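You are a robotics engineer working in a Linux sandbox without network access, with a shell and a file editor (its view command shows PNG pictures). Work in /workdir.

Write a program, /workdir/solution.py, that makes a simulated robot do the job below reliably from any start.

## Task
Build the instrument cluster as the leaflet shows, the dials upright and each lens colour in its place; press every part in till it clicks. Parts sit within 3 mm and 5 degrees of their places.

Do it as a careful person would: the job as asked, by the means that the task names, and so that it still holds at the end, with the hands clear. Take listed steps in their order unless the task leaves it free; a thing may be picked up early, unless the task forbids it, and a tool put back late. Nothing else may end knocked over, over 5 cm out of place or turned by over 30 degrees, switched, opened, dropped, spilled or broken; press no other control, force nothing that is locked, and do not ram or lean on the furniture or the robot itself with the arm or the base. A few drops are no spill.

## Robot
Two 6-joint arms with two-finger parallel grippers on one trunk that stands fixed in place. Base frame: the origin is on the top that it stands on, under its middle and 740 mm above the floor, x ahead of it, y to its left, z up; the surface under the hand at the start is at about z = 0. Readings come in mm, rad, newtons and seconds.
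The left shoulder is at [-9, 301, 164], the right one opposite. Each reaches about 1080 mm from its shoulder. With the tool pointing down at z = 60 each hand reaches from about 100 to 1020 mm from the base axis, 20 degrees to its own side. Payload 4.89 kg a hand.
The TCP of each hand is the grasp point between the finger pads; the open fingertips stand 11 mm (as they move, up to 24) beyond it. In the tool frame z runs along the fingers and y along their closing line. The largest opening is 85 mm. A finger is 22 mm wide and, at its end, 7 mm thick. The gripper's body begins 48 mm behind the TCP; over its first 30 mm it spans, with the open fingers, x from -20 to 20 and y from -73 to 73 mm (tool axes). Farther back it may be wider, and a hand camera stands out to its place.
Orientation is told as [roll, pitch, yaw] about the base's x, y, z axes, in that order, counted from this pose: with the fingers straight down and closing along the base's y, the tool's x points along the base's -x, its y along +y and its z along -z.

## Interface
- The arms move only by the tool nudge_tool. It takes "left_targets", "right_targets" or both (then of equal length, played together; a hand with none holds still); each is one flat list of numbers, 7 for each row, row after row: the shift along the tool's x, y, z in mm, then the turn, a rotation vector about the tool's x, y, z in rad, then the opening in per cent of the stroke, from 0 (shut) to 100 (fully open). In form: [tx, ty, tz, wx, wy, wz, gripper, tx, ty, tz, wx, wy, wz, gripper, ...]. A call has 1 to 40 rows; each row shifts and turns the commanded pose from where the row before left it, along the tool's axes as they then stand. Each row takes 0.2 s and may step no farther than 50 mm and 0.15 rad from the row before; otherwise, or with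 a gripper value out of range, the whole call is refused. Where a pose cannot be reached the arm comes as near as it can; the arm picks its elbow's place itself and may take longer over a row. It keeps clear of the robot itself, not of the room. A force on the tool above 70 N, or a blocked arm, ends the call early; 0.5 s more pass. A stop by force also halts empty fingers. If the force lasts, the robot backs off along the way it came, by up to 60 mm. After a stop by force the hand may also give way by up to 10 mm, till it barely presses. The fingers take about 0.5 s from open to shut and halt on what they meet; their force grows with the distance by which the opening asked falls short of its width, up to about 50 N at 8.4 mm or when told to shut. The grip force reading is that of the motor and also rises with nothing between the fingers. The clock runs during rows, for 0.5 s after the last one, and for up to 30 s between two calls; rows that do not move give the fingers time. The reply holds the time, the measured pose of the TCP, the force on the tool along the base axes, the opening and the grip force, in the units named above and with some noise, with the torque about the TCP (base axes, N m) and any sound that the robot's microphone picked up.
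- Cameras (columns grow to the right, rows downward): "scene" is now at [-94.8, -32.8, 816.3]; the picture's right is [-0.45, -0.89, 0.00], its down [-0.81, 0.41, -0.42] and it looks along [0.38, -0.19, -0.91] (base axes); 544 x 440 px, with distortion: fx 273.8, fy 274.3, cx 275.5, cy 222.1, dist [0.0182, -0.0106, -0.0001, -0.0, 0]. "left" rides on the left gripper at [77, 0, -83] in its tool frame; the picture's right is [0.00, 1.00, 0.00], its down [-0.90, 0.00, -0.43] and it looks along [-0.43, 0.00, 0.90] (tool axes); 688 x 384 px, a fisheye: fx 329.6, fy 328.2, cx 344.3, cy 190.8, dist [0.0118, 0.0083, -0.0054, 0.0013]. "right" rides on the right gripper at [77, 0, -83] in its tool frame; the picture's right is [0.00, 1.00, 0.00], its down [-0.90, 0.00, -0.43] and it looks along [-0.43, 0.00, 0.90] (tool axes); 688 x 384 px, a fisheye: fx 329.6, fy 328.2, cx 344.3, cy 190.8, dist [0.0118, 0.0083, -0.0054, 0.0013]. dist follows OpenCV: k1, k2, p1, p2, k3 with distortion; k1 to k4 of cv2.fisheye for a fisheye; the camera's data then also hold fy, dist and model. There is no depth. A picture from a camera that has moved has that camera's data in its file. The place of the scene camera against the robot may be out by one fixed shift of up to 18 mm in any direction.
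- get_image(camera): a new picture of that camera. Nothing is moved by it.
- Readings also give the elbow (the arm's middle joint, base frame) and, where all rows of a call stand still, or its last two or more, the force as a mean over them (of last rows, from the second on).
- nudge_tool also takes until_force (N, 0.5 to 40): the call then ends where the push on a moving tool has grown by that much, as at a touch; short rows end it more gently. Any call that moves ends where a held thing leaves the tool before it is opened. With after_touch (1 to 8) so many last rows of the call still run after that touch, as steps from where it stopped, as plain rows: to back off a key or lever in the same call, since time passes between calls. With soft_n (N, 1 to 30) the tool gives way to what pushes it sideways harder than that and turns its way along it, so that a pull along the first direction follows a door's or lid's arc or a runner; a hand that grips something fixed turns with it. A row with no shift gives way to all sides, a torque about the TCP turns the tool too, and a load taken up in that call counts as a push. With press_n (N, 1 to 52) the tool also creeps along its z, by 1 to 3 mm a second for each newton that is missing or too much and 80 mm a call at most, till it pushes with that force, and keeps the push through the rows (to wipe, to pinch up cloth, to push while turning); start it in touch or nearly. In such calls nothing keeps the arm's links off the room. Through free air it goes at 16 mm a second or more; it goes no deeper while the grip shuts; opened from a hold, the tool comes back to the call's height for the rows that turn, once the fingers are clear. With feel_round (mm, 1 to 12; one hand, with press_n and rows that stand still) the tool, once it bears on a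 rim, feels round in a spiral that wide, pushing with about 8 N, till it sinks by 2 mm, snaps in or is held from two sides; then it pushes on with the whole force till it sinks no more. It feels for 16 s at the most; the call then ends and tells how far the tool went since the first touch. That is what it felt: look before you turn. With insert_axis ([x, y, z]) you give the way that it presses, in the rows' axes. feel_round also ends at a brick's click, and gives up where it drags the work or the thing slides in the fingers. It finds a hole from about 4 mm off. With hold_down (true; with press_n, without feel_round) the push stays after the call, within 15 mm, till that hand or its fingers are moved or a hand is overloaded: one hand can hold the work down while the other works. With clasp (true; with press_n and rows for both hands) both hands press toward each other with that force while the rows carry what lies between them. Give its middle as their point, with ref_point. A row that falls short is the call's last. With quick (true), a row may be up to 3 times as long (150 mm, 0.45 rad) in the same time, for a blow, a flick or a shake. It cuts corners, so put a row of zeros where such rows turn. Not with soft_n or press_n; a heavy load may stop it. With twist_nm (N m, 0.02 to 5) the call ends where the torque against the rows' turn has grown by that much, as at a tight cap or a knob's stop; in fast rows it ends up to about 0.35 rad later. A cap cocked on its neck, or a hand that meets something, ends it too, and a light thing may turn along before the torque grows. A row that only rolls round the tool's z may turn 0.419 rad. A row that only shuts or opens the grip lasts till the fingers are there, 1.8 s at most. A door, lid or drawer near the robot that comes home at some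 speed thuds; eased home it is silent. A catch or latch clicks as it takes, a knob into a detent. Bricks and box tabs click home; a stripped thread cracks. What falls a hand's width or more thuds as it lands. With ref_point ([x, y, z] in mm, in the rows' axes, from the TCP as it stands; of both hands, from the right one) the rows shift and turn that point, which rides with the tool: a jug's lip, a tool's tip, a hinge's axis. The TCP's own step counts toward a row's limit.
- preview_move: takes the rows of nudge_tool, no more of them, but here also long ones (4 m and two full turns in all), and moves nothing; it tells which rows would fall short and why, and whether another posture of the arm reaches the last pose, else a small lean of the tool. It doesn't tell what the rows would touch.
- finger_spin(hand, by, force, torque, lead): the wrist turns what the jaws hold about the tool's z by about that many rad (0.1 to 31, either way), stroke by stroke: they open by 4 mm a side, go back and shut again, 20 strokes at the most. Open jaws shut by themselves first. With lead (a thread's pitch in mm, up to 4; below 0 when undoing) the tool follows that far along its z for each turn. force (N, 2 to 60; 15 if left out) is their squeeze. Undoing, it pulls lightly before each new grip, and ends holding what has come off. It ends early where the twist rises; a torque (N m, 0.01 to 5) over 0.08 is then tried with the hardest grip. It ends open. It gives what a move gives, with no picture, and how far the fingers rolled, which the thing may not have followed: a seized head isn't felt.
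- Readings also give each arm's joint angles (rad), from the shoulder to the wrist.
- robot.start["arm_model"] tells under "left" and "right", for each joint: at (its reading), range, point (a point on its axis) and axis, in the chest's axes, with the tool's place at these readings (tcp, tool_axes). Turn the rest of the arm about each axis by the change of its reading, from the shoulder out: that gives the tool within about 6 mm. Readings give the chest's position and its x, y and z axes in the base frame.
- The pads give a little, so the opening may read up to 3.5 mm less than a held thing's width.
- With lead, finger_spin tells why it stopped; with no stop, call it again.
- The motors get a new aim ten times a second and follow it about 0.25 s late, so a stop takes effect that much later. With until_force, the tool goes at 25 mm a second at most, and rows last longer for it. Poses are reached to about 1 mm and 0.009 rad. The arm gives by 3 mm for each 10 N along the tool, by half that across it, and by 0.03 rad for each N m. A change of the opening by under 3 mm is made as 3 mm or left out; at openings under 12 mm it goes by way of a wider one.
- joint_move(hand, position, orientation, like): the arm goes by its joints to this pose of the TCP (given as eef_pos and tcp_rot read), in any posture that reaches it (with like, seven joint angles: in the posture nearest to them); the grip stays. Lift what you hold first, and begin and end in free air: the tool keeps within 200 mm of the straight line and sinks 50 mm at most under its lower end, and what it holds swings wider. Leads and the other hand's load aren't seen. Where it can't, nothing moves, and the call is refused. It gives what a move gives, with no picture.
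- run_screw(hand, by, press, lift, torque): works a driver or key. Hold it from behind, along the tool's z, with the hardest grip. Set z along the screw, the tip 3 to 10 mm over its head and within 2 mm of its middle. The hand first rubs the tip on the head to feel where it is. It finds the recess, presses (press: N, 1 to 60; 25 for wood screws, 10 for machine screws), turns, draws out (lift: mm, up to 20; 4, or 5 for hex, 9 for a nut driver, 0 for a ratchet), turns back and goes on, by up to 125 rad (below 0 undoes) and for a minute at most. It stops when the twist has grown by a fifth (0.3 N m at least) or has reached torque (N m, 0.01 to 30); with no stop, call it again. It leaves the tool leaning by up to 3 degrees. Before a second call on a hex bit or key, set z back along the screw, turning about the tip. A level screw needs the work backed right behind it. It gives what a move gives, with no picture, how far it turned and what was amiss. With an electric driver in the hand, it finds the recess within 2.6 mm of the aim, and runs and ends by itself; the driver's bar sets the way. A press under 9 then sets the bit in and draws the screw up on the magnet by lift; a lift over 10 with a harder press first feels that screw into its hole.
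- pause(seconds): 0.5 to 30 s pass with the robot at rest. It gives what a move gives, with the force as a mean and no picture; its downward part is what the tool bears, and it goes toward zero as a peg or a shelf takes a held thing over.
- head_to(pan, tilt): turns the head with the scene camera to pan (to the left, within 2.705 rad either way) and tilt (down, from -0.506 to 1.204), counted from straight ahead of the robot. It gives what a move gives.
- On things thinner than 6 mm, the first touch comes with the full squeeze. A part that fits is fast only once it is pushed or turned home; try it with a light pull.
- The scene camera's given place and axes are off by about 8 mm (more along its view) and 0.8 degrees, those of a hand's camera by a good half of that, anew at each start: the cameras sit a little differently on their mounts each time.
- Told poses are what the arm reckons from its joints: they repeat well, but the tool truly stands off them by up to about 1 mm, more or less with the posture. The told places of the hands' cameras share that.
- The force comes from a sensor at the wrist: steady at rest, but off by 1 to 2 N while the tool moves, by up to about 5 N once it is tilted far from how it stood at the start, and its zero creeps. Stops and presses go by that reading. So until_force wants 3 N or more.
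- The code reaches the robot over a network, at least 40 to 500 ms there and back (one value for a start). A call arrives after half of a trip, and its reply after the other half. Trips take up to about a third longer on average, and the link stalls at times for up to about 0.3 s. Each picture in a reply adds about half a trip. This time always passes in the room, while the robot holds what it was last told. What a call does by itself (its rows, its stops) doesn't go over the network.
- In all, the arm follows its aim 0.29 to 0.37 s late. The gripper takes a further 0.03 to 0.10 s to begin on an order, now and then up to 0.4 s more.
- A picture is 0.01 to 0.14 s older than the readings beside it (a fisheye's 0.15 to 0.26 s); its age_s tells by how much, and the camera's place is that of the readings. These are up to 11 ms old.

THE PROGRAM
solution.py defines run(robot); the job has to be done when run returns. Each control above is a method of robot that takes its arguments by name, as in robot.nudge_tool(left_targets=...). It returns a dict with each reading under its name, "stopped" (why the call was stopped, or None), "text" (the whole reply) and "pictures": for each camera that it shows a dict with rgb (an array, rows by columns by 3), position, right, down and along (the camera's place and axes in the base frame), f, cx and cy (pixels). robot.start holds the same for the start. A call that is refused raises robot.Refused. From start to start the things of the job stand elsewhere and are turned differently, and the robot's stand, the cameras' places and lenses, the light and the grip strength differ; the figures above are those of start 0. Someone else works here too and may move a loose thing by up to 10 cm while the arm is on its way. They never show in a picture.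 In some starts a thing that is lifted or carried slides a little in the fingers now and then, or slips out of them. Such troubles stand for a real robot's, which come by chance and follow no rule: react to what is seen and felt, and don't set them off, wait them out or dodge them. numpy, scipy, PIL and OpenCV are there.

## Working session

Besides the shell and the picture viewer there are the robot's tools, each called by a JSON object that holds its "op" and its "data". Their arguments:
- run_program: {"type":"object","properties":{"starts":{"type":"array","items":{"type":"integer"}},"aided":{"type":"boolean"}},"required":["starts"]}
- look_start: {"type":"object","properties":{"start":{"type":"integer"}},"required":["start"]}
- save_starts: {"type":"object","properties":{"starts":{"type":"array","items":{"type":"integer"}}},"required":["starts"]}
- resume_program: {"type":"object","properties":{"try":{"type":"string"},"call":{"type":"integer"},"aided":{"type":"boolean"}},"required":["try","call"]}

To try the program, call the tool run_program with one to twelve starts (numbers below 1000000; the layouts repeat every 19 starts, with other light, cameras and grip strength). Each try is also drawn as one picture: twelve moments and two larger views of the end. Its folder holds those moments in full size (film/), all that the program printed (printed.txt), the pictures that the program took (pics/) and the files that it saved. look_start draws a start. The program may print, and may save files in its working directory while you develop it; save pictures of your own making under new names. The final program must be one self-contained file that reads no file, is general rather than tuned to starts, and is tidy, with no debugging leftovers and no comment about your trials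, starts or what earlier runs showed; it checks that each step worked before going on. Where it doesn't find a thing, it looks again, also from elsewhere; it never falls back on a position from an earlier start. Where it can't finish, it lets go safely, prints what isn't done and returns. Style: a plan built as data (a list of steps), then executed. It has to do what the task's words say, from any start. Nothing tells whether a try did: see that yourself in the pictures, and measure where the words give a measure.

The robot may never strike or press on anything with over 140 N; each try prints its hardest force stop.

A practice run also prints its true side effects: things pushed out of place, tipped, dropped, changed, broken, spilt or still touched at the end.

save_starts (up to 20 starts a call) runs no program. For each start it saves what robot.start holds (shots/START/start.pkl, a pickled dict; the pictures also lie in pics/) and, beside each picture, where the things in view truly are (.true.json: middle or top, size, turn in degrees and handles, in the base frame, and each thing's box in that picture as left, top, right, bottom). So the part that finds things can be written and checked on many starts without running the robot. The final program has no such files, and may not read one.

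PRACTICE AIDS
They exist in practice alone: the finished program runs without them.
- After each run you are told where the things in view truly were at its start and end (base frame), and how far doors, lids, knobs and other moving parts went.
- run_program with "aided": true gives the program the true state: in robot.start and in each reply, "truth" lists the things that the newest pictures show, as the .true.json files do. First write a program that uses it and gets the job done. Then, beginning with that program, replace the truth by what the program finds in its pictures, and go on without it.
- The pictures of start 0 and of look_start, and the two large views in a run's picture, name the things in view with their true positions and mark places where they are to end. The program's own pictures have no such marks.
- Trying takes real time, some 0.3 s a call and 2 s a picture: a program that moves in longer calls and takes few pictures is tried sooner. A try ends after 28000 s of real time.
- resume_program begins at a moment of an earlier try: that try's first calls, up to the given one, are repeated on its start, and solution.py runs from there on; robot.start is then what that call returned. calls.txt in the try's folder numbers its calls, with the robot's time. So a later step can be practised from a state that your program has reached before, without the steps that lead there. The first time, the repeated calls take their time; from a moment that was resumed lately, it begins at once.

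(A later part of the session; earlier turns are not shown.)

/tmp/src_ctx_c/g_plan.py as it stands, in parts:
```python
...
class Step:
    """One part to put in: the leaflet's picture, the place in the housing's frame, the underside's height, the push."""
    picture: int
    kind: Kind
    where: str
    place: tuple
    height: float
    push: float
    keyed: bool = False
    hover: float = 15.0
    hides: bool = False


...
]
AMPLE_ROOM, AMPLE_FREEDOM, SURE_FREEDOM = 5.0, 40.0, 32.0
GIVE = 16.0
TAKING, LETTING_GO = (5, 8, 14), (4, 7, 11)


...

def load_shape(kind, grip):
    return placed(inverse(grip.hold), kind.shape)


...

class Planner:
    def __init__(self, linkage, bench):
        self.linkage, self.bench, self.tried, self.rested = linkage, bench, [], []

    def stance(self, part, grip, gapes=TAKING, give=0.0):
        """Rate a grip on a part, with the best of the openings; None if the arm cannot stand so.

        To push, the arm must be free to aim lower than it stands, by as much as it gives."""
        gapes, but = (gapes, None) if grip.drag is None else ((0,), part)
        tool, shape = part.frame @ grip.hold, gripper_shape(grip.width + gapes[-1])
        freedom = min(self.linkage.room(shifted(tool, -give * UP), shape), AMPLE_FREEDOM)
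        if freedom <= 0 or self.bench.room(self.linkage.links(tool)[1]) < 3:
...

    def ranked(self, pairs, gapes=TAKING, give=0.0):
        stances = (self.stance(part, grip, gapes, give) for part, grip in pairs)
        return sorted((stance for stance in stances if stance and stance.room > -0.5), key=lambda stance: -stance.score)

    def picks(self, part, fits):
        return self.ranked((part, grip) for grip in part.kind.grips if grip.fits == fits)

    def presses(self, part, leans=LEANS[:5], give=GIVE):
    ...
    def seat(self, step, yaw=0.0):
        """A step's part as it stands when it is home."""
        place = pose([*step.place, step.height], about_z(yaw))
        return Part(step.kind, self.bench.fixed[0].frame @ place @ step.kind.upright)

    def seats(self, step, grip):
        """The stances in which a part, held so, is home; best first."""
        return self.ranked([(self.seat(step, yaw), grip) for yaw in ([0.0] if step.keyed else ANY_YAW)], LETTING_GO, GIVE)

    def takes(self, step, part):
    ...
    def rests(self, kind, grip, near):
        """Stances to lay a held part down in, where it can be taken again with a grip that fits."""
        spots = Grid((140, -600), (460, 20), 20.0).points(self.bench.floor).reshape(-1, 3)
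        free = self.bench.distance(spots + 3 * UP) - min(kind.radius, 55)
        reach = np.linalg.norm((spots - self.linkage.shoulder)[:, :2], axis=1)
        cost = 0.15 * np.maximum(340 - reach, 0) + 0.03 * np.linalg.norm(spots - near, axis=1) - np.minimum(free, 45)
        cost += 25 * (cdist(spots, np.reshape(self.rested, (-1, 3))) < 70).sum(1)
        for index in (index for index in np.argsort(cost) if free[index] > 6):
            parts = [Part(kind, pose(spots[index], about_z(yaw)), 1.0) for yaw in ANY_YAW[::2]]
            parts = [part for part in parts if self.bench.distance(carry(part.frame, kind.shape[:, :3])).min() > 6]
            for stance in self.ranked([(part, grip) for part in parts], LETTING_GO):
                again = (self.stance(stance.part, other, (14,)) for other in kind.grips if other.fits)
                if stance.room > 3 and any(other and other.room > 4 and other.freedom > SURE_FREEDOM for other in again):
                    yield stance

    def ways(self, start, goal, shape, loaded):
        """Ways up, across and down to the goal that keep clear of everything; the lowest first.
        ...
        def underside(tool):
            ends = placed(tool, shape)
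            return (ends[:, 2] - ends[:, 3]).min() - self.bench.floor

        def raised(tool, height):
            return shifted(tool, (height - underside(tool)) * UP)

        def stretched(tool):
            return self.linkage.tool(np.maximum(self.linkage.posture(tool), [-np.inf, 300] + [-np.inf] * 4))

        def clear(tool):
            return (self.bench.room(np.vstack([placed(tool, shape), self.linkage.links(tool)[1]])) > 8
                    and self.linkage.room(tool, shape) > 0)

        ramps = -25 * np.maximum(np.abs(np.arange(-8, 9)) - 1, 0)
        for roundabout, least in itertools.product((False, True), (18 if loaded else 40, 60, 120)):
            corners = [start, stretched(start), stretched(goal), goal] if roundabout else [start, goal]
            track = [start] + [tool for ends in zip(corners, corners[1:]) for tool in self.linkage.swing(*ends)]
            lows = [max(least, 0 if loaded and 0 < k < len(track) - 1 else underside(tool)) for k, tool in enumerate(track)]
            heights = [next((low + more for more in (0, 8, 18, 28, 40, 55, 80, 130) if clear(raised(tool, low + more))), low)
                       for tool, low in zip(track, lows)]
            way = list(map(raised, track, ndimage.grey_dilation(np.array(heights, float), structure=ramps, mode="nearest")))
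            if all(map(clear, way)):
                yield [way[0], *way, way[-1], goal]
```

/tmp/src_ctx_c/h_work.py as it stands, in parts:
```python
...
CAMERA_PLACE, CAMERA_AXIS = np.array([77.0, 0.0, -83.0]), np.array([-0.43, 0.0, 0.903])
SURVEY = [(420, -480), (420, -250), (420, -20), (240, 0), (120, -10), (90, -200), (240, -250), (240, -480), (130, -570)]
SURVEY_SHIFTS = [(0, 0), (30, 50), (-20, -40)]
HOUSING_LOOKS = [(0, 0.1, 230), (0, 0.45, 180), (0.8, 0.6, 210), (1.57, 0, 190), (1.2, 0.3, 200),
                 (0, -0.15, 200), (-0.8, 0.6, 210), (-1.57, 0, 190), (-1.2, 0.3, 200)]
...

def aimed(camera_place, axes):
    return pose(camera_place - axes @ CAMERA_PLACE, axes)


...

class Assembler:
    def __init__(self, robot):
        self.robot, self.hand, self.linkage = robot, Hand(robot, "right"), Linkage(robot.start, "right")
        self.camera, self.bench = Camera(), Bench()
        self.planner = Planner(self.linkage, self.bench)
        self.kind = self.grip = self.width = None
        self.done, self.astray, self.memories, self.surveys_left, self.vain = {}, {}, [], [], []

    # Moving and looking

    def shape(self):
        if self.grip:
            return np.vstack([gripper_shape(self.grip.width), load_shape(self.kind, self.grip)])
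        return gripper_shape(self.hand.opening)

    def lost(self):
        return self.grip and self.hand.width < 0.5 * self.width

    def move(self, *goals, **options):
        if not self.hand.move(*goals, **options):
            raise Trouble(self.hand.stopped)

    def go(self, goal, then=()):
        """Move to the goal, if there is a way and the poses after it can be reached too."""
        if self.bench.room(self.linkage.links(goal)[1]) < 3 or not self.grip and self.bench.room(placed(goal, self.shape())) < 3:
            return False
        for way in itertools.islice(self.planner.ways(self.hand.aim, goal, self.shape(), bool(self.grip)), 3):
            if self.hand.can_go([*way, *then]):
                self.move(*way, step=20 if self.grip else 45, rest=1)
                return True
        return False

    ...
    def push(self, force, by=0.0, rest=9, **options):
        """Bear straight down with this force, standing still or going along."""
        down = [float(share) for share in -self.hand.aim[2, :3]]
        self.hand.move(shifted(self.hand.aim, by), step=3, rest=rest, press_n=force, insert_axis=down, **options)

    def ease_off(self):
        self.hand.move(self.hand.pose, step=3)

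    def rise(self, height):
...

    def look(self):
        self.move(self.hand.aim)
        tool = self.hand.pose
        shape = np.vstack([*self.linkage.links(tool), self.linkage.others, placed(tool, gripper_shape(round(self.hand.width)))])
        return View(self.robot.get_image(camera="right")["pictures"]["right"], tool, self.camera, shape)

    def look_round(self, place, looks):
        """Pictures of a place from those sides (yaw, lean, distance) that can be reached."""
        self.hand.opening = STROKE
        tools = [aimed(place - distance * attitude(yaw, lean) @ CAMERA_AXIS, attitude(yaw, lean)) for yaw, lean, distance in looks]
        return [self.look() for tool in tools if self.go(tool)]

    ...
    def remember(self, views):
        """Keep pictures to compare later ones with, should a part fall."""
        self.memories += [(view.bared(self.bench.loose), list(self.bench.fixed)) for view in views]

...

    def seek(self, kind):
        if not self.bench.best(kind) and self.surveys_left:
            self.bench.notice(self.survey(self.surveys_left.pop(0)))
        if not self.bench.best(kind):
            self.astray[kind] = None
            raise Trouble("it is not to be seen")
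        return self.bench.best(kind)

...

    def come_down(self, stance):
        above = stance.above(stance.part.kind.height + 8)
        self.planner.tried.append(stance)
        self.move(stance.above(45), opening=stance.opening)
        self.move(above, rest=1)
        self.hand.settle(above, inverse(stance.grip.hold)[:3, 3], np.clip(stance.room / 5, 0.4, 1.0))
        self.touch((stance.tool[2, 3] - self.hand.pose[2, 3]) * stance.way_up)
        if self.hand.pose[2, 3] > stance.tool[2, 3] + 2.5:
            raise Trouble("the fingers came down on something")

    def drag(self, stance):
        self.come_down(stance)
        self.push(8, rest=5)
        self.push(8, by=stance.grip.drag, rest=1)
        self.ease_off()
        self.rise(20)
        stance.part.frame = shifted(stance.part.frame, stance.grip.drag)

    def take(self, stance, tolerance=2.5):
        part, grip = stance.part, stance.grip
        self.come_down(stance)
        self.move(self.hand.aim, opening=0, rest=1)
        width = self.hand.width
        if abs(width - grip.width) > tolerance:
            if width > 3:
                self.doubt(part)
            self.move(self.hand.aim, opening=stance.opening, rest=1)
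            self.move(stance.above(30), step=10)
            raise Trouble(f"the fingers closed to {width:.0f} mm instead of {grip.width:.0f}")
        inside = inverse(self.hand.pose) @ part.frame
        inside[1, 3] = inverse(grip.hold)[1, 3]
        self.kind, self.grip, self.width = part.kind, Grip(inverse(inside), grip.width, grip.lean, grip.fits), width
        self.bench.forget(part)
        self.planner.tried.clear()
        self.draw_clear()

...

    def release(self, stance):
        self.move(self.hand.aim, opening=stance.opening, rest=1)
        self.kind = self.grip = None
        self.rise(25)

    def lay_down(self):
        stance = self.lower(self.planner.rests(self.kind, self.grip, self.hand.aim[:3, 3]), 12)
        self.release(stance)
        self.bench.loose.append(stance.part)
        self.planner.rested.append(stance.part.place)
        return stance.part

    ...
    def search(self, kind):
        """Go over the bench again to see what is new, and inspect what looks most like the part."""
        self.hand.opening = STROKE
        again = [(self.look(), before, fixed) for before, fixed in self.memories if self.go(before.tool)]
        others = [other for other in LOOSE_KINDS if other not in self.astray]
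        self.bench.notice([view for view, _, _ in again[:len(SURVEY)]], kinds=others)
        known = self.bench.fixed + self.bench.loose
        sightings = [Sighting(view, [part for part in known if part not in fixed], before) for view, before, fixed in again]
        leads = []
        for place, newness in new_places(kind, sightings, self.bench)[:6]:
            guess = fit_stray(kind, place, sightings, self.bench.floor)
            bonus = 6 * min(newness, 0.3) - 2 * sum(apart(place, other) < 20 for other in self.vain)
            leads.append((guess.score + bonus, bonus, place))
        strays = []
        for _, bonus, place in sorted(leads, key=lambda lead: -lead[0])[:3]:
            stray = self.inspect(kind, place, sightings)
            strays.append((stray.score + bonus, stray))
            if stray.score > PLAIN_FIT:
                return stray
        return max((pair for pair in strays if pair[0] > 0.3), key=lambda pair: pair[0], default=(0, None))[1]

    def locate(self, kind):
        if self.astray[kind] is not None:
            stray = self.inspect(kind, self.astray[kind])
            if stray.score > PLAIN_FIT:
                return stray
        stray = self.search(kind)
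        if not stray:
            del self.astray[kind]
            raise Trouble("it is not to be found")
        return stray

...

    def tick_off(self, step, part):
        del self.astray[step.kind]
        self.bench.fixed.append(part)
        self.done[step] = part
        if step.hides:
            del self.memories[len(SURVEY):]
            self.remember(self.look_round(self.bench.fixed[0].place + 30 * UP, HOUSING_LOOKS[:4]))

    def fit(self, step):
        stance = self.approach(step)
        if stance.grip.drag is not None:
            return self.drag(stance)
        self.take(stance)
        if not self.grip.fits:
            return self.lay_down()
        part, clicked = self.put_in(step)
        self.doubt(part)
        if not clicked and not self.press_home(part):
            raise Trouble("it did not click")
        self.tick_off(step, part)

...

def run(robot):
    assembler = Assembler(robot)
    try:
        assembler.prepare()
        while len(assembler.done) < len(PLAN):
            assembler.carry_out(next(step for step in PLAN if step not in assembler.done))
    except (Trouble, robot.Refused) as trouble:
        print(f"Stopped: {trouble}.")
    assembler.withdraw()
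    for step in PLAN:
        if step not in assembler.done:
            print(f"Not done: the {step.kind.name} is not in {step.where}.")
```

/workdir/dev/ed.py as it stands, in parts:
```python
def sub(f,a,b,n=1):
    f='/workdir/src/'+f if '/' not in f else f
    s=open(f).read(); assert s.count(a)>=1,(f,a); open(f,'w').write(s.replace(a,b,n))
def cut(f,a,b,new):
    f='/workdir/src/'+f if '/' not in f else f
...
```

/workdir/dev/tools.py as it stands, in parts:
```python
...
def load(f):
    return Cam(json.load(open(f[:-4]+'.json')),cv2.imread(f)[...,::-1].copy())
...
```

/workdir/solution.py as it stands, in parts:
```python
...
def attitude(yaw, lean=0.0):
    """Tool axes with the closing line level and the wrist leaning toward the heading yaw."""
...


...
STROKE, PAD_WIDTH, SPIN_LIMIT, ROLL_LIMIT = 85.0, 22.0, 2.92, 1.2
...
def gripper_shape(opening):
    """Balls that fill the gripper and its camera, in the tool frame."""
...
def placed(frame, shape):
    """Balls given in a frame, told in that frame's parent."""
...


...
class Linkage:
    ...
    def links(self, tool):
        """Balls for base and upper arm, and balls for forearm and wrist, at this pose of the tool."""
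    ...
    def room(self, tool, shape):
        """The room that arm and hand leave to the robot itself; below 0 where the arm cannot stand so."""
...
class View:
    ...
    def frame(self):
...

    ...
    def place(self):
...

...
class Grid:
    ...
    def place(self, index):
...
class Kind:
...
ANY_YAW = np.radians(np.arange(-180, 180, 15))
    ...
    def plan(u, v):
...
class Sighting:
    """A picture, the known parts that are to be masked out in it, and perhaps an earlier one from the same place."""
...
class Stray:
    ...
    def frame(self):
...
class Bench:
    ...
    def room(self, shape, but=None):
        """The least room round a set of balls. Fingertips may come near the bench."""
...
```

```bash
cd /workdir/dev; python3 - <<'EOF'
from ed import *
g='g_plan.py'; h='h_work.py'
sub(g,'''    """One part to put in: the leaflet's picture, the place in the housing's frame, the underside's height, the push."""
''','''    """One part to put in: the leaflet's picture, the place in the housing's frame, its underside's height, the push.

    A keyed part goes in only upright; one that hides covers what went in before it."""
''')
sub(g,'''AMPLE_ROOM, AMPLE_FREEDOM, SURE_FREEDOM = 5.0, 40.0, 32.0
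GIVE = 16.0
TAKING, LETTING_GO = (5, 8, 14), (4, 7, 11)
''','''AMPLE_ROOM, AMPLE_FREEDOM, SURE_FREEDOM = 5.0, 40.0, 32.0
GIVE = 16.0  # how far the arm gives under its hardest push
TAKING, LETTING_GO = (5, 8, 14), (4, 7, 11)  # how much wider than a part the fingers may open
''')
sub(g,'''def load_shape(kind, grip):
''','''def load_shape(kind, grip):
    """Balls that fill a held part, in the tool frame."""
''')
sub(g,'''class Planner:
    def __init__''','''class Planner:
    """Chooses grips, resting places and ways. It keeps in mind the stances that failed and the places used."""

    def __init__''')
sub(g,'''    def ranked(self, pairs, gapes=TAKING, give=0.0):
''','''    def ranked(self, pairs, gapes=TAKING, give=0.0):
        """The possible stances for pairs of part and grip; best first."""
''')
sub(g,'''    def picks(self, part, fits):
''','''    def picks(self, part, fits):
        """Stances with the grips that fit for putting a part in, or with those that do not."""
''')
sub(g,'''        return self.ranked([(self.seat(step, yaw), grip) for yaw in ([0.0] if step.keyed else ANY_YAW)], LETTING_GO, GIVE)
''','''        yaws = [0.0] if step.keyed else ANY_YAW
        return self.ranked([(self.seat(step, yaw), grip) for yaw in yaws], LETTING_GO, GIVE)
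''')
sub(g,'''                if stance.room > 3 and any(other and other.room > 4 and other.freedom > SURE_FREEDOM for other in again):
''','''                if stance.room > 3 and any(new and new.room > 4 and new.freedom > SURE_FREEDOM for new in again):
''')
sub(g,'''        ramps = -25''','''        def clear_height(tool, low):
            heights = (low + more for more in (0, 8, 18, 28, 40, 55, 80, 130))
            return next((height for height in heights if clear(raised(tool, height))), low)

        ramps = -25''')
cut(g,'''            lows = [max(least''','''            if all(map(clear, way))''','''            heights = [clear_height(tool, max(least, 0 if loaded and 0 < k < len(track) - 1 else underside(tool)))
                       for k, tool in enumerate(track)]
            heights = ndimage.grey_dilation(np.array(heights, float), structure=ramps, mode="nearest")
            way = list(map(raised, track, heights))
''')
sub(h,'''SURVEY = [(420''','''# Places of the camera over the bench, and shifts of them all for a second and third look
SURVEY = [(420''')
sub(h,'''HOUSING_LOOKS = [''','''# Sides from which to look at a place: yaw, lean and distance
HOUSING_LOOKS = [''')
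sub(h,'''def aimed(camera_place, axes):
''','''def aimed(camera_place, axes):
    """The tool's pose, with these axes, that puts the camera at a place."""
''')
sub(h,'''class Assembler:
    def __init__''','''class Assembler:
    """Carries out the steps of the plan.

    kind, grip and width tell what the hand holds. done maps each finished step to its part. astray maps the
    kind of a part that is not known to lie properly to where it was last, or to None if that is unknown."""

    def __init__''')
sub(h,'''    def shape(self):
''','''    def shape(self):
        """Balls that fill the hand and its load."""
''')
sub(h,'''    def lost(self):
''','''    def lost(self):
        """Tell whether the load has left the fingers."""
''')
sub(h,'''    def move(self, *goals, **options):
''','''    def move(self, *goals, **options):
        """Go through the goals on straight ways; being stopped is a trouble."""
''')
sub(h,'''        if self.bench.room(self.linkage.links(goal)[1]) < 3 or not self.grip and self.bench.room(placed(goal, self.shape())) < 3:
            return False
''','''        if self.bench.room(self.linkage.links(goal)[1]) < 3:
            return False
        if not self.grip and self.bench.room(placed(goal, self.shape())) < 3:
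            return False
''')
sub(h,'''    def ease_off(self):
''','''    def ease_off(self):
        """Take the push off, so that nothing springs when the fingers open."""
''')
sub(h,'''    def look(self):
        self.move(self.hand.aim)
        tool = self.hand.pose
        shape = np.vstack([*self.linkage.links(tool), self.linkage.others, placed(tool, gripper_shape(round(self.hand.width)))])
''','''    def look(self):
        """A picture taken at rest, with the robot itself masked out."""
        self.move(self.hand.aim)
        tool = self.hand.pose
        gripper = placed(tool, gripper_shape(round(self.hand.width)))
        shape = np.vstack([*self.linkage.links(tool), self.linkage.others, gripper])
''')
sub(h,'''        """Pictures of a place from those sides (yaw, lean, distance) that can be reached."""
        self.hand.opening = STROKE
        tools = [aimed(place - distance * attitude(yaw, lean) @ CAMERA_AXIS, attitude(yaw, lean)) for yaw, lean, distance in looks]
''','''        """Pictures of a place from those of the sides that can be reached."""
        self.hand.opening = STROKE
        tools = [aimed(place - distance * attitude(yaw, lean) @ CAMERA_AXIS, attitude(yaw, lean))
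                 for yaw, lean, distance in looks]
''')
sub(h,'''    def seek(self, kind):
''','''    def seek(self, kind):
        """A loose part of this kind; if none is known, survey the bench again from other places."""
''')
sub(h,'''    def come_down(self, stance):
''','''    def come_down(self, stance):
        """Bring the fingers down into a stance, and check that nothing was in their way."""
''')
sub(h,'''    def drag(self, stance):
''','''    def drag(self, stance):
        """Draw a part along the bench with the fingertips on its top."""
''')
sub(h,'''    def take(self, stance, tolerance=2.5):
''','''    def take(self, stance, tolerance=2.5):
        """Grip a part, and check by the fingers' opening that it is held as planned."""
''')
sub(h,'''    def release(self, stance):
''','''    def release(self, stance):
        """Open the fingers as far as there is room, and lift them away."""
''')
sub(h,'''    def lay_down(self):
''','''    def lay_down(self):
        """Put the held part on a free place of the bench; give it as it lies there."""
''')
sub(h,'''        sightings = [Sighting(view, [part for part in known if part not in fixed], before) for view, before, fixed in again]
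''','''        sightings = [Sighting(view, [part for part in known if part not in fixed], before)
                     for view, before, fixed in again]
''')
sub(h,'''    def locate(self, kind):
''','''    def locate(self, kind):
        """Find a stray: where it was last, or else anywhere on the bench."""
''')
sub(h,'''    def tick_off(self, step, part):
''','''    def tick_off(self, step, part):
        """Note that a step is done; if its part changes the housing's looks, take new pictures to remember."""
''')
sub(h,'''    def fit(self, step):
''','''    def fit(self, step):
        """Take a step's part and put it in, or only move it to where that can be done."""
''')
sub(h,'''def run(robot):
''','''def run(robot):
    """Do the steps of the plan in their order, and tell which of them are left undone."""
''')
EOF
cd /workdir; dev/build.sh; awk 'length>120{print FILENAME": "FNR": "length}' solution.py; python3 -m pyflakes solution.py 2>&1 | head; python3 -m pycodestyle --max-line-length=120 solution.py 2>&1 | head; grep -n -B3 '^# -----' solution.py | sed -n 1,80p | cut -c1-60
```

```text
1994 solution.py
python3.13: No module named pyflakes
python3.13: No module named pycodestyle
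15-from scipy.spatial.distance import cdist
16-from scipy.spatial.transform import Rotation
17-
18:# -------------------------------------------------------
19-# Poses: 4 x 4 matrices in the base frame, in mm and rad
20:# -------------------------------------------------------
--
86-    return [shifted(turned(first, rotation * k / count), 
87-
88-
89:# -------------------------------------------------------
90-# The arm
91:# -------------------------------------------------------
--
293-        return "every row is in reach" in reply["text"]
294-
295-
296:# ------------------------------------------------------
297-# Pictures of the hand camera
298:# ------------------------------------------------------
--
419-        return np.rint((np.asarray(places)[..., :2] - se
420-
421-
422:# ------------------------------------------------------
423-# The parts: how they look, what room they take and how 
424-# origin under its middle. Its x points to the glass of 
425-# and to the far side of housing and cover; u, v and w a
426:# ------------------------------------------------------
--
778-KINDS = {kind.name: kind for kind in LOOSE_KINDS}
779-
780-
781:# ------------------------------------------------------
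782-# Finding parts in pictures
783:# ------------------------------------------------------
--
942-    return clear.mean() > 0.5 and shade("bench", channel
943-
944-
945:# ------------------------------------------------------
946-# Finding a part that has fallen: it may lie anywhere, a
947:# ------------------------------------------------------
--
1190-        angle, _ = max((needle(view, stray) for view in
1191-        stray.axes = stray.axes @ about_z(angle - kind.
1192-    return stray
1193:# -----------------------------------------------------
1194-# What is on the bench, and how much room it leaves
1195:# -----------------------------------------------------
--
1288-        return (distances - margined(shape[:, 3])).min(
1289-
1290-
1291:# -----------------------------------------------------
1292-# The plan, as the leaflet shows it, and the choice of 
1293:# -----------------------------------------------------
--
1510-                yield [way[0], *way, way[-1], goal]
1511-
1512-
1513:# -----------------------------------------------------
1514-# Doing the work
1515:# -----------------------------------------------------
```

```bash
cd /workdir; cat src/d_parts.py
```

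```text
# ---------------------------------------------------------------------------------------------
# The parts: how they look, what room they take and how they can be held. A part's frame has its
# origin under its middle. Its x points to the glass of a lying bulb, to twelve o'clock on a dial,
# and to the far side of housing and cover; u, v and w are a point's place in that frame.
# ---------------------------------------------------------------------------------------------

def ramp(value, none, full):
    return np.clip((value - none) / (full - none), 0.0, 1.0)


def shade(name, channels):
    """How well each pixel fits a named shade: from 0 to 1, or on an open scale for the comparatives."""
    light, cool, green = np.moveaxis(channels, -1, 0)
    shades = {
        "bench": lambda: ramp(np.hypot(cool, 1.5 * green), 0.24, 0.14),
        "wood": lambda: shade("bench", channels) * ramp(light, 0.0, 0.2),
        "grey": lambda: ramp(cool, 0.08, 0.18) * ramp(cool, 0.85, 0.7) * ramp(np.abs(green), 0.2, 0.13),
        "white": lambda: shade("grey", channels) * ramp(light, 0.0, 0.25),
        "dark": lambda: ramp(cool, 0.08, 0.18) * ramp(np.abs(green), 0.2, 0.13) * ramp(light, 0.35, 0.1),
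        "steel blue": lambda: ramp(cool, 0.55, 0.7),
        "orange": lambda: ramp(cool, -0.25, -0.45) * ramp(green, -0.25, -0.12) * ramp(light, -0.6, -0.35),
        "red": lambda: ramp(green, -0.18, -0.32) * ramp(cool, 0.1, -0.1),
        "green": lambda: ramp(green, 0.3, 0.45),
        "blue": lambda: ramp(cool, 0.9, 1.15),
        "cooler": lambda: cool,
        "warmer": lambda: -np.exp(cool),
        "greener": lambda: green,
        "redder": lambda: -np.exp(green + cool / 2),
        "lighter": lambda: 0.3 * light,
        "darker": lambda: -0.3 * np.exp(light),
        "paler": lambda: cool + 0.3 * light,
    }
    return 1 - shade(name[4:], channels) if name.startswith("not ") else shades[name]()


@dataclass
class Rim:
    """An edge that shows in pictures: inside it, the shade named as contrast is stronger."""
    places: np.ndarray
    normals: np.ndarray
    profile: list
    contrast: str

    @property
    def tangents(self):
        return self.normals @ [[0, 1, 0], [-1, 0, 0]]

    def outline(self, eye):
        """The points of the profile, (outward, height), that stand out farthest for an eye in the part's frame."""
        out, height = np.array(self.profile, float).T
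        ahead = ((self.places - eye[:2]) * self.normals).sum(1)[:, None] + out
        best = np.argmax(np.arctan2(ahead, eye[2] - height), 1)
        return np.column_stack([self.places + self.normals * out[best, None], height[best]])


def circle(count):
    angles = np.arange(count) * 2 * np.pi / count
    return np.column_stack([np.cos(angles), np.sin(angles)])


def rectangle(half_length, half_width):
    return np.array([(1.0, -1), (1, 1), (-1, 1), (-1, -1)]) * [half_length, half_width]


def round_rim(middle, profile, contrast, count=36, hole=False):
    """A rim round a point; its profile is given as (radius, height)."""
    sign = -1 if hole else 1
    return Rim(np.tile(middle, (count, 1)), sign * circle(count), [(sign * r, z) for r, z in profile], contrast)


def straight_rim(corners, profile, contrast, spacing=6.0):
    """A rim along corners that run anticlockwise."""
    places, normals = [], []
    for a, b in zip(np.array(corners[:-1], float), np.array(corners[1:], float)):
        length = np.linalg.norm(b - a)
        count, margin = max(3, int(length / spacing)), min(3.0, 0.25 * length) / length
        places.append(a + np.linspace(margin, 1 - margin, count)[:, None] * (b - a))
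        normals.append(np.tile([b[1] - a[1], a[0] - b[0]], (count, 1)) / length)
    return Rim(np.vstack(places), np.vstack(normals), profile, contrast)


def box(u, v, near, far, half):
    """Signed distance from a rectangle that is symmetric in v."""
    along, across = np.maximum(near - u, u - far), np.abs(v) - half
    return np.where((along > 0) & (across > 0), np.hypot(along, across), np.maximum(along, across))


def band(distance, low, high):
    return (distance >= low) & (distance <= high)


def ring(low, high):
    return lambda u, v: band(np.hypot(u, v), low, high)


def prisms(w, *layers):
    """Distance from upright bodies, each given as (distance from its outline, height)."""
    return np.min([np.hypot(np.maximum(outline, 0), np.maximum(w - top, 0)) for outline, top in layers], 0)


@dataclass(eq=False)
class Grip:
    """The tool's pose in the part's frame. A grip that does not fit serves only to move the part.

    With drag, the fingertips stand on top of the part, to push it home or to draw it along by that much."""
    hold: np.ndarray
    width: float
    lean: float
    fits: bool
    edge: bool = False
    drag: np.ndarray = None


def grips(middle, width, tip, yaws, leans, fits=False, edge=False, rise=5.0):
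    """Grips about a point of the part, with the pads' lowest corners at the height tip.

    Leaning pads end higher than that at the point itself, by rise at the most. With edge, the
    point lies near a side of the pads, which leaves more room on that side."""
    found = []
    for yaw, lean in itertools.product(yaws, leans):
        axes, low_side = attitude(yaw, lean), -1 if lean < 0 else 1
        most = rise / np.tan(abs(lean) + 1e-9)
        aheads = [3.5 - 3 * abs(lean), PAD_WIDTH - 3.5] if edge else [min(PAD_WIDTH / 2 * np.cos(lean), most)]
        for ahead in (ahead for ahead in aheads if ahead <= most):
            corner = np.r_[middle, tip] + low_side * ahead * heading(yaw)
            hold = pose(corner - axes @ [-low_side * PAD_WIDTH / 2, 0, fingertip(width)], axes)
            found.append(Grip(hold, width, lean, fits, edge))
    return found


@dataclass(eq=False)
class Kind:
    """What all parts of one kind have in common.

    Patches (shade, region) find a part in a picture flattened at level; rims then place it exactly.
    Top tells where the fingertips can stand on it: over which point, how far over it and how far apart.
    The rest serves for a part that has fallen. Stood upright, a round one has a profile of (radius, height,
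    how clearly that edge shows within the outline) and waists (middle, width) at which it can be gripped;
    lightness tells how much that counts beside colour in its edges."""
    name: str
    height: float
    outline: np.ndarray
    solid: callable
    patches: list
    rims: list
    level: float
    cell: float = 1.5
    turns: int = 1
    strictness: float = 1.0
    needle: float = None
    grips: list = field(default_factory=list)
    top: tuple = None
    blocks: list = None
    profile: list = None
    waists: list = None
    lightness: float = 1.0
    colour: str = "not bench"
    mouth: float = None
    upright: np.ndarray = field(default_factory=lambda: np.eye(4))

    def radius(self):
        return np.linalg.norm(self.outline, axis=1).max()

    def skin(self):
        """Points on a round part."""
        rings = [np.insert(radius * circle(24), 2, height, 1) for radius, height, _ in self.profile]
        return carry(inverse(self.upright), np.vstack(rings))

    def shape(self):
        """Small balls round the part's sides and under it."""
        corners = np.vstack([self.outline, self.outline[:1]])
        return np.vstack([balls([*a * scale, w], [*b * scale, w], 0.5, 12) for a, b in zip(corners, corners[1:])
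                          for scale, w in ((1, 0), (1, self.height), (0.6, 0))])


ANY_YAW = np.radians(np.arange(-180, 180, 15))
ENDWISE, CROSSWISE = np.array([0, np.pi]), np.array([-np.pi / 2, np.pi / 2])
LEANS = (0, 0.15, -0.15, 0.3, -0.3, 0.45, -0.45, 0.6, -0.6, 0.8)
FINE_LEANS = LEANS + (0.07, -0.07, 0.23, -0.23, 0.38, -0.38)
SOCKETS = [(-31.0, 32.0 * k) for k in (2, 1, 0, -1, -2)]
LEFT_WELL, RIGHT_WELL = (16.0, 35.0), (16.0, -42.0)
WEB = (16.0, -6.35)
CASE = [(54, -57), (54, 57), (30.5, 79.8), (-39, 83.8), (-52, 74), (-52, -74), (-39, -83.8), (30.5, -79.8), (54, -57)]
TAPER = 0.0575


def case(u, v):
    """Signed distance from the outline that housing and cover share."""
    return np.max([((u - a[0]) * (b[1] - a[1]) - (v - a[1]) * (b[0] - a[0])) / np.hypot(b[0] - a[0], b[1] - a[1])
                   for a, b in zip(CASE, CASE[1:])], 0)


def to_sockets(u, v):
    """Distance from the nearest socket's middle."""
    return np.min([np.hypot(u - a, v - b) for a, b in SOCKETS], 0)


def to_windows(u, v):
    """Signed distance from the cover's two windows."""
    return np.minimum(np.hypot(u - LEFT_WELL[0], v - LEFT_WELL[1]) - 26,
                      np.hypot(u - RIGHT_WELL[0], v - RIGHT_WELL[1]) - 21)


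def lens_kind(colour, contrast):
    """A lens is a coloured dome on a hollow stem."""
    return Kind(
        colour + " lens", 16, 11 * circle(12),
        solid=lambda u, v, w: prisms(w, (np.hypot(u, v) - 11, 16)),
        patches=[(colour, ring(0, 9)), ("not " + colour, ring(17, 20)), ("not " + colour, ring(14, 17))],
        rims=[round_rim((0, 0), [(11, 5.5), (11, 12), (9.5, 15)], contrast)],
        level=12, top=((0, 0, 0), 16, 0), colour=colour, mouth=6.6,
        profile=[(0, 5.5, 0), (6.6, 5.5, 0.2), (6.6, 0, 1), (8.2, 0, 0.2), (8.2, 5.5, 0.1), (11, 5.5, 0.2),
                 (11, 13, 0.2), (0, 16, 0)],
        waists=[((0, 0, 9.5), 22)],
        grips=[*grips((0, 0), 22, 6.5, ANY_YAW, LEANS[:5], fits=True),
               *grips((0, 0), 22, 2.5, ANY_YAW, LEANS[3:]),
               *grips((0, 0), 22, 8, ANY_YAW, FINE_LEANS, edge=True)])


def dial_kind(name, radius, needle):
    """A dial has a key at twelve o'clock; its needle rests at a fixed angle from there."""
    beside_key = (ENDWISE[:, None] + np.radians(np.arange(-50, 51, 12.5))).ravel()
    return Kind(
        name, 26, (radius + 1) * circle(20),
        solid=lambda u, v, w: prisms(w, (np.hypot(u, v) - radius, 26), (box(u, v, 0, radius + 4, 4), 22)),
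        patches=[("white", ring(0, radius - 6)), ("white", ring(radius - 5, radius - 2)),
                 ("not white", ring(radius + 1.5, radius + 4))],
        rims=[round_rim((0, 0), [(radius + 0.4, 25.3)], "paler", 48)],
        level=26, top=((0, 0, 0), 26, 2 * radius - 18), needle=needle,
        profile=[(0, 0, 0), (radius, 0, 1), (radius, 26, 1), (0, 26, 0)],
        waists=[((0, 0, 13), 2 * radius)],
        grips=[*grips((0, 0), 2 * radius, 14, beside_key, LEANS[:3], fits=True),
               *grips((0, 0), 2 * radius, 8, beside_key, LEANS),
               *grips((0, 0), 2 * radius, 17, beside_key, LEANS)])


def bezel_kind(name, radius):
    """A bezel is a chrome ring on a narrower collar."""
    return Kind(
        name, 14, radius * circle(20),
        solid=lambda u, v, w: prisms(w, (np.hypot(u, v) - radius, 14)),
        patches=[("grey", ring(radius - 4.5, radius - 1)), ("not grey", ring(radius + 2, radius + 5)),
                 ("not white", ring(0, radius - 15))],
        rims=[round_rim((0, 0), [(radius + 0.1, 11.5)], "cooler", 48)],
        level=13, top=((0, 0, 0), 14, 2 * radius - 12),
        profile=[(radius - 6.6, 0.8, 1), (radius - 3.5, 0.4, 0.4), (radius - 3.5, 6, 0.2), (radius + 0.2, 6, 1),
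                 (radius + 0.2, 11.5, 1), (radius - 3.2, 14, 0), (radius - 6.4, 11.7, 1)],
        waists=[((0, 0, 9), 2 * radius)],
        grips=[*grips((0, 0), 2 * radius, 7, ANY_YAW, LEANS[:3], fits=True),
               *grips((0, 0), 2 * radius, 2.5, ANY_YAW, LEANS[3:])])


def bulb_kind():
    """A bulb lies on its side, so it is taken with the hand leaning far over its glass."""
    def plan(u, v):
        return np.minimum(box(u, v, -5, 12, 6), box(u, v, -12, 0, 4.4))

    def flanks(first, last, radius):
        section, line = [(radius * a, 6 + radius * b) for a, b in circle(24)], [(first, 0), (last, 0)]
        return [straight_rim(ends, section, "cooler", 1.5) for ends in (line, line[::-1])]

    low = functools.partial(grips, rise=2.0)
    return Kind(
        "bulb", 12, rectangle(12, 6),
        solid=lambda u, v, w: np.hypot(np.maximum(np.abs(u) - 12, 0), np.maximum(np.hypot(v, w - 6) - 6, 0)),
        patches=[("white", lambda u, v: box(u, v, 0, 10, 4.5) <= 0),
                 ("grey", lambda u, v: box(u, v, -10.5, 0, 3) <= 0),
                 ("not grey", lambda u, v: band(plan(u, v), 2.5, 5))],
        rims=[*flanks(-3, 12, 6), *flanks(-12, -5, 3.9),
              straight_rim([(-1, -3), (-1, 3)], [(0, 11.8)], "cooler", 1.0),
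              straight_rim([(-12, 2.5), (-12, -2.5)], [(0, 3), (0, 9)], "cooler", 1.0)],
        level=6, cell=1.2, turns=16, top=((6, 0, 6), 6, 0), lightness=0.12,
        upright=pose([6, 0, 12], about_y(-np.pi / 2)),
        profile=[(0, 0, 0), (3.3, 0, 0), (4, 1, 0), (4, 8, 0), (6, 8, 0.3), (6, 12, 1), (6, 20, 0), (5.4, 22, 0),
                 (3.8, 23.2, 0), (0, 24, 0)],
        waists=[((7, 0, 6), 12), ((1, 0, 6), 12), ((-9, 0, 6), 9)],
        grips=[*low((4.2, 0), 12, 1.2, [0], [1.05], fits=True),
               *low((0, 0), 24, 1.5, CROSSWISE, LEANS),
               *low((0, 0), 24, 1.5, CROSSWISE, FINE_LEANS, edge=True),
               *low((5, 0), 12, 1.5, ENDWISE, LEANS),
               *low((8, 0), 12, 1.5, ENDWISE, FINE_LEANS, edge=True),
               *low((2, 0), 12, 1.5, ENDWISE, FINE_LEANS, edge=True),
               *low((-9, 0), 10.5, 1.5, ENDWISE, FINE_LEANS, edge=True)])


def cover_kind():
    """The cover is taken by the web between its windows, or between a window and the wall."""
    def face(u, v):
        return (case(u, v) < -4) & (to_windows(u, v) > 3) & (to_sockets(u, v) > 11) & (u > -42)

    return Kind(
        "cover", 40, np.array(CASE[:-1], float),
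        solid=lambda u, v, w: prisms(w, (np.maximum(case(u, v), -to_windows(u, v)), 25.5), (box(u, v, 46, 55, 60), 40)),
        patches=[("dark", face), ("not dark", lambda u, v: to_windows(u, v) < -5),
                 ("not dark", lambda u, v: band(case(u, v), 12, 18)),
                 ("dark", lambda u, v: band(to_windows(u, v), 2, 7))],
        rims=[round_rim(LEFT_WELL, [(25.7, 24.5)], "cooler", hole=True),
              round_rim(RIGHT_WELL, [(20.7, 24.5)], "cooler", hole=True),
              straight_rim(CASE[1:], [(0, 0), (0, 24.5)], "cooler")],
        level=25, cell=4.0, turns=72, strictness=0.5, top=((*WEB, 0), 25, 0),
        grips=[*grips(WEB, 35.5, 20.5, ENDWISE, [0], fits=True),
               *grips(WEB, 35.5, 14, ENDWISE, LEANS),
               *grips((-29.8, 35), 44.4, 14, CROSSWISE, LEANS),
               *grips((-27, -42), 50.1, 14, CROSSWISE, LEANS),
               *grips((18, 69.5), 22, 14, ENDWISE - TAPER, LEANS),
               *grips((17.6, -70.2), 20.7, 14, ENDWISE + TAPER, LEANS)])


def housing_kind():
    """The white housing with its sockets and wells, bolted to the bench on a blue plate."""
    def solid(u, v, w):
        outline, bolts = case(u, v), np.hypot(np.abs(u) - 34.3, np.abs(v) - 94.5) - 4
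        wall, lip = np.maximum(outline, -7 - outline), np.abs(outline + 5) - 2
        return prisms(w, (box(u, v, -42, 42, 102), 10), (bolts, 14), (outline, 16), (wall, 22), (lip, 26),
                      (to_sockets(u, v) - 8, 27), (np.abs(to_windows(u, v) - 3.8) - 1.5, 23.5))

    plate_end = np.array([(42, 86), (42, 102), (-42, 102), (-42, 86)])
    return Kind(
        "housing", 27,
        np.array([(54, -58), (54, 58), (42, 69), (42, 102), (-42, 102), (-42, 82), (-52, 74),
                  (-52, -74), (-42, -82), (-42, -102), (42, -102), (42, -69)], float),
        solid=solid,
        patches=[("white", lambda u, v: (case(u, v) < -4) & (to_sockets(u, v) > 12)),
                 ("not white", lambda u, v: to_sockets(u, v) < 7),
                 ("not white", lambda u, v: band(case(u, v), 6, 12)),
                 ("steel blue", lambda u, v: (np.abs(u) < 26) & band(np.abs(v), 90, 99))],
        rims=[*(straight_rim(side, [(0.5, 9.2), (0.5, 21.7), (-4, 26)], "cooler") for side in (CASE[:2], CASE[4:6])),
              *(round_rim(middle, [(7.85, 15.6), (7.85, 26.7)], "darker", 16) for middle in SOCKETS),
              *(straight_rim(side * plate_end, [(-0.3, 0), (-0.3, 9.2)], "cooler") for side in (1, -1))],
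        level=22, cell=3.0, turns=72,
        blocks=[(np.array(CASE[:-1], float), 24), (rectangle(42, 102), 10)])


def rack_kind():
    """The wooden strip before the housing, which is only in the way."""
    return Kind(
        "rack", 16, rectangle(11, 100),
        solid=lambda u, v, w: prisms(w, (box(u, v, -11, 11, 100), 16)),
        patches=[("wood", lambda u, v: box(u, v, -10, 10, 95) <= 0),
                 ("not wood", lambda u, v: band(box(u, v, -11, 11, 95), 2, 8))],
        rims=[*(straight_rim(side * np.array([(11, -88), (11, 88)]), [(0, 15)], "lighter") for side in (1, -1)),
              round_rim((0, 0), [(4.8, 15)], "lighter", 16, hole=True)],
        level=15, cell=2.0, turns=72)


HOUSING, RACK, COVER, BULB = housing_kind(), rack_kind(), cover_kind(), bulb_kind()
SPEEDOMETER = dial_kind("speedometer", 27.5, needle=np.radians(125))
FUEL_GAUGE = dial_kind("fuel gauge", 22.5, needle=np.radians(65.5))
LARGE_BEZEL, SMALL_BEZEL = bezel_kind("large bezel", 29), bezel_kind("small bezel", 24)
ORANGE_LENS, GREEN_LENS = lens_kind("orange", "warmer"), lens_kind("green", "greener")
BLUE_LENS, RED_LENS = lens_kind("blue", "cooler"), lens_kind("red", "redder")
LOOSE_KINDS = [COVER, SPEEDOMETER, FUEL_GAUGE, LARGE_BEZEL, SMALL_BEZEL,
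               ORANGE_LENS, GREEN_LENS, BLUE_LENS, RED_LENS, BULB]
KINDS = {kind.name: kind for kind in LOOSE_KINDS}
```

```bash
cd /workdir; cat src/e_find.py src/f_bench.py
```

```text
# ---------------------------------------------------------------------------------------------
# Finding parts in pictures
# ---------------------------------------------------------------------------------------------

@dataclass(eq=False)
class Part:
    """A thing of some kind, where it is, and how surely it was recognised."""
    kind: Kind
    frame: np.ndarray
    score: float = 0.0

    @property
    def place(self):
        return self.frame[:3, 3]

    @property
    def yaw(self):
        return np.arctan2(self.frame[1, 0], self.frame[0, 0])

    def distance(self, points):
        return self.kind.solid(*carry(inverse(self.frame), points).T)

    def overlaps(self, other):
        small, large = sorted((self, other), key=lambda part: part.kind.radius)
        middle = carry(inverse(large.frame), small.place)[:2]
        return cv2.pointPolygonTest(np.float32(large.kind.outline), tuple(middle), True) > -0.4 * small.kind.radius


def apart(first, second):
    """Distance between two places, seen from above."""
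    return np.hypot(first[0] - second[0], first[1] - second[1])


def candidates(view, kind, middle, half, floor=0.0, least=0.3):
    """Where the picture looks like this kind of part, within a square on the bench; best first."""
    margin = kind.radius + 12
    grid = Grid.around(middle, half + margin, kind.cell)
    channels, clear = view.flatten(grid, floor + kind.level)
    maps = [np.where(clear, shade(name, channels), 0.5).astype(np.float32) for name, _ in kind.patches]
    steps = np.arange(-int(margin / kind.cell), int(margin / kind.cell) + 1) * kind.cell
    x, y = np.meshgrid(steps, steps, indexing="ij")
    best, best_yaw = np.zeros(clear.shape), np.zeros(clear.shape)
    for yaw in np.arange(kind.turns) * 2 * np.pi / kind.turns:
        u, v = x * np.cos(yaw) + y * np.sin(yaw), y * np.cos(yaw) - x * np.sin(yaw)
        score = np.ones(clear.shape)
        for fits, (_, region) in zip(maps, kind.patches):
            kernel = region(u, v).astype(np.float32)
            score *= cv2.filter2D(fits, -1, kernel / kernel.sum())
        best_yaw[score > best] = yaw
        best = np.maximum(best, score)
    found = []
    peaks = np.argwhere((best > least) & (best == ndimage.maximum_filter(best, 5)))
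    for peak in sorted(map(tuple, peaks), key=lambda index: -best[index]):
        place = np.r_[grid.place(peak), floor]
        alone = all(apart(place, other.place) > 1.2 * kind.radius for other in found)
        if alone and np.abs(place[:2] - middle[:2]).max() <= half:
            found.append(Part(kind, pose(place, about_z(best_yaw[peak])), best[peak]))
    return found


def find_fixture(kind, views, middle, half, floor):
    """The likeliest place, within a square, of a thing that is there once; steep views count the most."""
    found = [(part.score - apart(part.place, view.place) / 700, part)
             for view in views for part in candidates(view, kind, middle, half, floor, 0.2)]
    if not found:
        raise Trouble(f"the {kind.name} is not to be seen")
    return max(found, key=lambda pair: pair[0])[1]


def trace(view, part, span):
    """Seek the part's rims within span pixels of where they should show.

    Gives the rim points in the part's frame, the pixels found, the normals in the picture, and
    the number of points that were in view."""
    eye = carry(inverse(part.frame), view.place)
    rims = part.kind.rims
    points = np.vstack([rim.outline(eye) for rim in rims])
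    tangents = np.vstack([rim.tangents for rim in rims])
    contrasts = np.concatenate([[rim.contrast] * len(rim.places) for rim in rims])
    pixels = view.project(carry(part.frame, points))
    along = view.project(carry(part.frame, points + 0.1 * tangents)) - pixels
    along /= np.linalg.norm(along, axis=1, keepdims=True)
    normals = along @ [[0, 1], [-1, 0]]
    offsets = np.arange(-span - 2, span + 2.01, 0.25)
    lines = pixels[:, None] + offsets[:, None] * normals[:, None]
    samples = [view.sample(lines + k * along[:, None]) for k in (-1, 0, 1)]
    channels, profiles = np.mean([sample[0] for sample in samples], 0), np.zeros(lines.shape[:2])
    for name in set(contrasts):
        profiles[contrasts == name] = shade(name, channels[contrasts == name])
    fall = -4 * ndimage.gaussian_filter1d(profiles, 2.5, axis=1, order=1)[:, 8:-8]
    peak = fall.argmax(1)
    in_view = samples[1][1].all(1)
    good = in_view & (peak > 0) & (peak < fall.shape[1] - 1) & (fall.max(1) > 0.025)
    before, top, after = (fall[good, peak[good] + k] for k in (-1, 0, 1))
    offset = offsets[8 + peak[good]] + 0.125 * (before - after) / np.minimum(before - 2 * top + after, -1e-9)
    return points[good], pixels[good] + offset[:, None] * normals[good], normals[good], in_view.sum()


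def refine(part, views, spans=(5, 3, 2), calibrate=False):
    """Fit the part's place and turn to its rims; with calibrate also its height and the camera's mount.

    Gives the share of the rim in view that lies where it should."""
    camera, share = views[0].camera, 0.0
    for span in spans:
        traces = [trace(view, part, span) for view in views]
        if sum(len(points) for points, *_ in traces) < 10:
            return 0.0
        frame, mount = part.frame, camera.mount

        def misses(x):
            """The unknowns: blur's swelling of the outline, x, y and turn; then height and mount."""
            part.frame = pose(frame[:3, 3] + [x[1], x[2], x[4] if calibrate else 0.0],
                              frame[:3, :3] @ about_z(x[3] / 50 if part.kind.turns > 1 else 0.0))
            if calibrate:
                camera.mount = mount + x[5:] * [1, 1, 1, 0.005, 0.005, 0.005]
            offsets = [((view.project(carry(part.frame, points)) - pixels) * normals).sum(1) + 0.3 * x[0]
                       for view, (points, pixels, normals, _) in zip(views, traces)]
            return np.concatenate([*offsets, 0.3 * x[:1], 0.03 * x[1:]])

        solved = least_squares(misses, np.zeros(11 if calibrate else 4), loss="soft_l1" if span > 3 else "cauchy",
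                               f_scale=0.6, max_nfev=15)
        share = (np.abs(misses(solved.x)[:-len(solved.x)]) < 1.2).sum() / sum(found[3] for found in traces)
    return share


def needle(view, dial):
    """The heading of the red needle in a dial's frame, and how clearly it stands out."""
    rays = circle(360)[:, None] * np.linspace(0.2, 0.7, 14)[:, None] * dial.kind.radius
    channels, clear = view.sample(view.project(carry(dial.frame, np.insert(rays, 2, 26.0, 2))))
    redness = channels @ [0, -0.5, -1]
    redness = ndimage.gaussian_filter1d(((redness - np.median(redness)) * clear).mean(1), 1.5, mode="wrap")
    near = redness.argmax() + np.arange(-12, 13)
    weights = np.maximum(redness[near % 360] - 0.4 * redness.max(), 1e-9)
    return np.radians(near @ weights / weights.sum()), redness.max()


def recognise(view, kind, middle, half, floor):
    """The parts of a kind that lie on the bench within a square, exactly placed; best first."""
    parts = []
    steeply_seen = [part for part in candidates(view, kind, middle, half, floor)
                    if apart(part.place, view.place) < 1.25 * (view.place[2] - floor)]
    for part in steeply_seen[:8]:
        first_span = max(5, round(1700 / np.linalg.norm(part.place - view.place)))
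        part.score = (part.score * refine(part, [view], (first_span, 4, 3, 2))) ** kind.strictness
        around, clear = view.sample(view.project(part.place + (circle(48) * (kind.radius + 10)) @ np.eye(2, 3))[None])
        on_bench = shade("bench", around[clear]).sum() > 0.3 * clear.sum()
        if kind.needle:
            angle, redness = needle(view, part)
            part.frame = pose(part.place, about_z(angle - kind.needle))
            part.score *= ramp(redness, 0.02, 0.05)
        if on_bench and part.score > 0.4:
            parts.append(part)
    return sorted(parts, key=lambda part: -part.score)


def is_gone(view, part):
    """Whether the picture shows bare bench where the part was."""
    u, v = np.mgrid[-1:1:21j, -1:1:21j] * part.kind.radius
    inside = part.kind.patches[0][1](u, v)
    points = np.column_stack([u[inside], v[inside], np.full(inside.sum(), part.kind.level)])
    channels, clear = view.sample(view.project(carry(part.frame, points))[None])
    return clear.mean() > 0.5 and shade("bench", channels[clear]).mean() > 0.85


# ---------------------------------------------------------------------------------------------
# What is on the bench, and how much room it leaves
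# ---------------------------------------------------------------------------------------------

MAP = Grid((-120, -860), (780, 300), 5.0)
LEAFLET_SLOPE = 1.6
AHEAD = np.array([40.0, 0.0, 0.0])
SURE = 0.6


def margined(radii):
    """Radii of balls, the larger ones with a margin."""
    return radii + 0.6 * np.clip(radii - 5, 0, 12)


class Bench:
    """Fixed things (housing, rack, parts put in), loose parts, and the rest as nameless clutter.

    Hints are doubtful sightings: worth a closer look if no sure one is left, but no obstacles."""

    def __init__(self):
        self.floor, self.fixed, self.loose, self.hints = 0.0, [], [], []
        self.heights = self.clutter = None

    def notice(self, views, middle=None, half=300.0, kinds=LOOSE_KINDS):
        """Bring the loose parts up to date round a place, or else under each picture's camera; give those seen."""
        views = [view.without(self.fixed[:1]) for view in views]
        middles = [view.place + AHEAD if middle is None else middle for view in views]
        seen = [(part.score - apart(part.place, view.place) / 1500, part) for view, place in zip(views, middles)
                for kind in kinds for part in recognise(view, kind, place, half, self.floor)]
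        fresh = [part for _, part in seen if part.score > SURE]
        old = [(part.score - 0.1, part) for part in self.loose + self.hints
               if not any(new.kind is part.kind and new.overlaps(part) for new in fresh)]
        kept = []
        for _, part in sorted(seen + old, key=lambda pair: -pair[0] - (pair[1].score > SURE)):
            taken = any(part.overlaps(other) for other in self.fixed + kept)
            if not taken and not any(is_gone(view, part) for view in views):
                kept.append(part)
        self.loose = [part for part in kept if part.score > SURE]
        self.hints = [part for part in kept if part.score <= SURE]
        if self.clutter is not None:
            self.heap_up(self.heights * ~self.shadow([0, 0, 1e6]))
        return [part for _, part in seen if part in self.loose]

    def best(self, kind):
        """The most surely seen part of a kind, if there is any."""
        parts = [part for part in self.loose + self.hints if part.kind is kind]
        return max(parts, key=lambda part: part.score, default=None)

    def forget(self, part):
        self.loose = [other for other in self.loose if other is not part]
        self.hints = [other for other in self.hints if other is not part]

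    def shadow(self, eye):
        """Mask of the map's cells that known things hide from an eye."""
        mask = np.zeros(MAP.points().shape[:2], np.uint8)
        for part in self.fixed + self.loose:
            rays = carry(part.frame, part.kind.shape[:, :3]) - eye
            cells = MAP.index(eye + rays * (self.floor - eye[2]) / rays[:, 2:])
            cv2.fillConvexPoly(mask, cv2.convexHull(np.int32(cells[:, ::-1])), 1)
        return ndimage.binary_dilation(mask, iterations=2)

    def map_clutter(self, views):
        """Whatever is neither bench nor known is taken for a heap; wide paper at the back for a leaflet."""
        bare = strange = paper = np.zeros(MAP.points().shape[:2], bool)
        for view in views:
            channels, clear = view.flatten(MAP, self.floor)
            unknown = clear & ~self.shadow(view.place)
            bare = bare | clear & (shade("bench", channels) > 0.5)
            strange, paper = strange | unknown, paper | unknown & (shade("grey", channels) > 0.5)
        strange = ndimage.binary_opening(strange & ~bare, np.ones((2, 2)))
        heaps = np.minimum(strange * 10 + 1.6 * ndimage.distance_transform_edt(strange, MAP.cell), 60)
        behind = MAP.points()[..., 0] > self.fixed[0].place[0] + 100
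        leaflets = np.maximum.accumulate(ndimage.binary_opening(paper & strange & behind, np.ones((2, 12))), 0)
        self.heap_up(np.clip(LEAFLET_SLOPE * MAP.cell * np.cumsum(leaflets, 0), heaps, 290))

    def heap_up(self, heights):
        """Take these as the clutter's heights, and map the distance from it."""
        if not np.array_equal(heights, self.heights):
            solid = heights[..., None] > np.arange(0, 400, MAP.cell)
            self.heights, self.clutter = heights, ndimage.distance_transform_edt(~solid, MAP.cell) - MAP.cell / 2

    def distance(self, points, but=None):
        """How far each point is from the nearest thing but one, exact up to some 60 mm."""
        cells = (points - [*MAP.low, self.floor]) / MAP.cell
        result = ndimage.map_coordinates(self.clutter, cells.T, order=1, mode="nearest")
        for part in self.fixed + self.loose:
            near = np.linalg.norm(points - part.place, axis=1) < part.kind.radius + 70
            if near.any() and part is not but:
                result[near] = np.minimum(result[near], part.distance(points[near]))
        return result

    def room(self, shape, but=None):
        """The least room round a set of balls. Fingertips may come near the bench."""
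        distances = np.minimum(self.distance(shape[:, :3], but), shape[:, 2] - self.floor + 4.5)
        return (distances - margined(shape[:, 3])).min()
```

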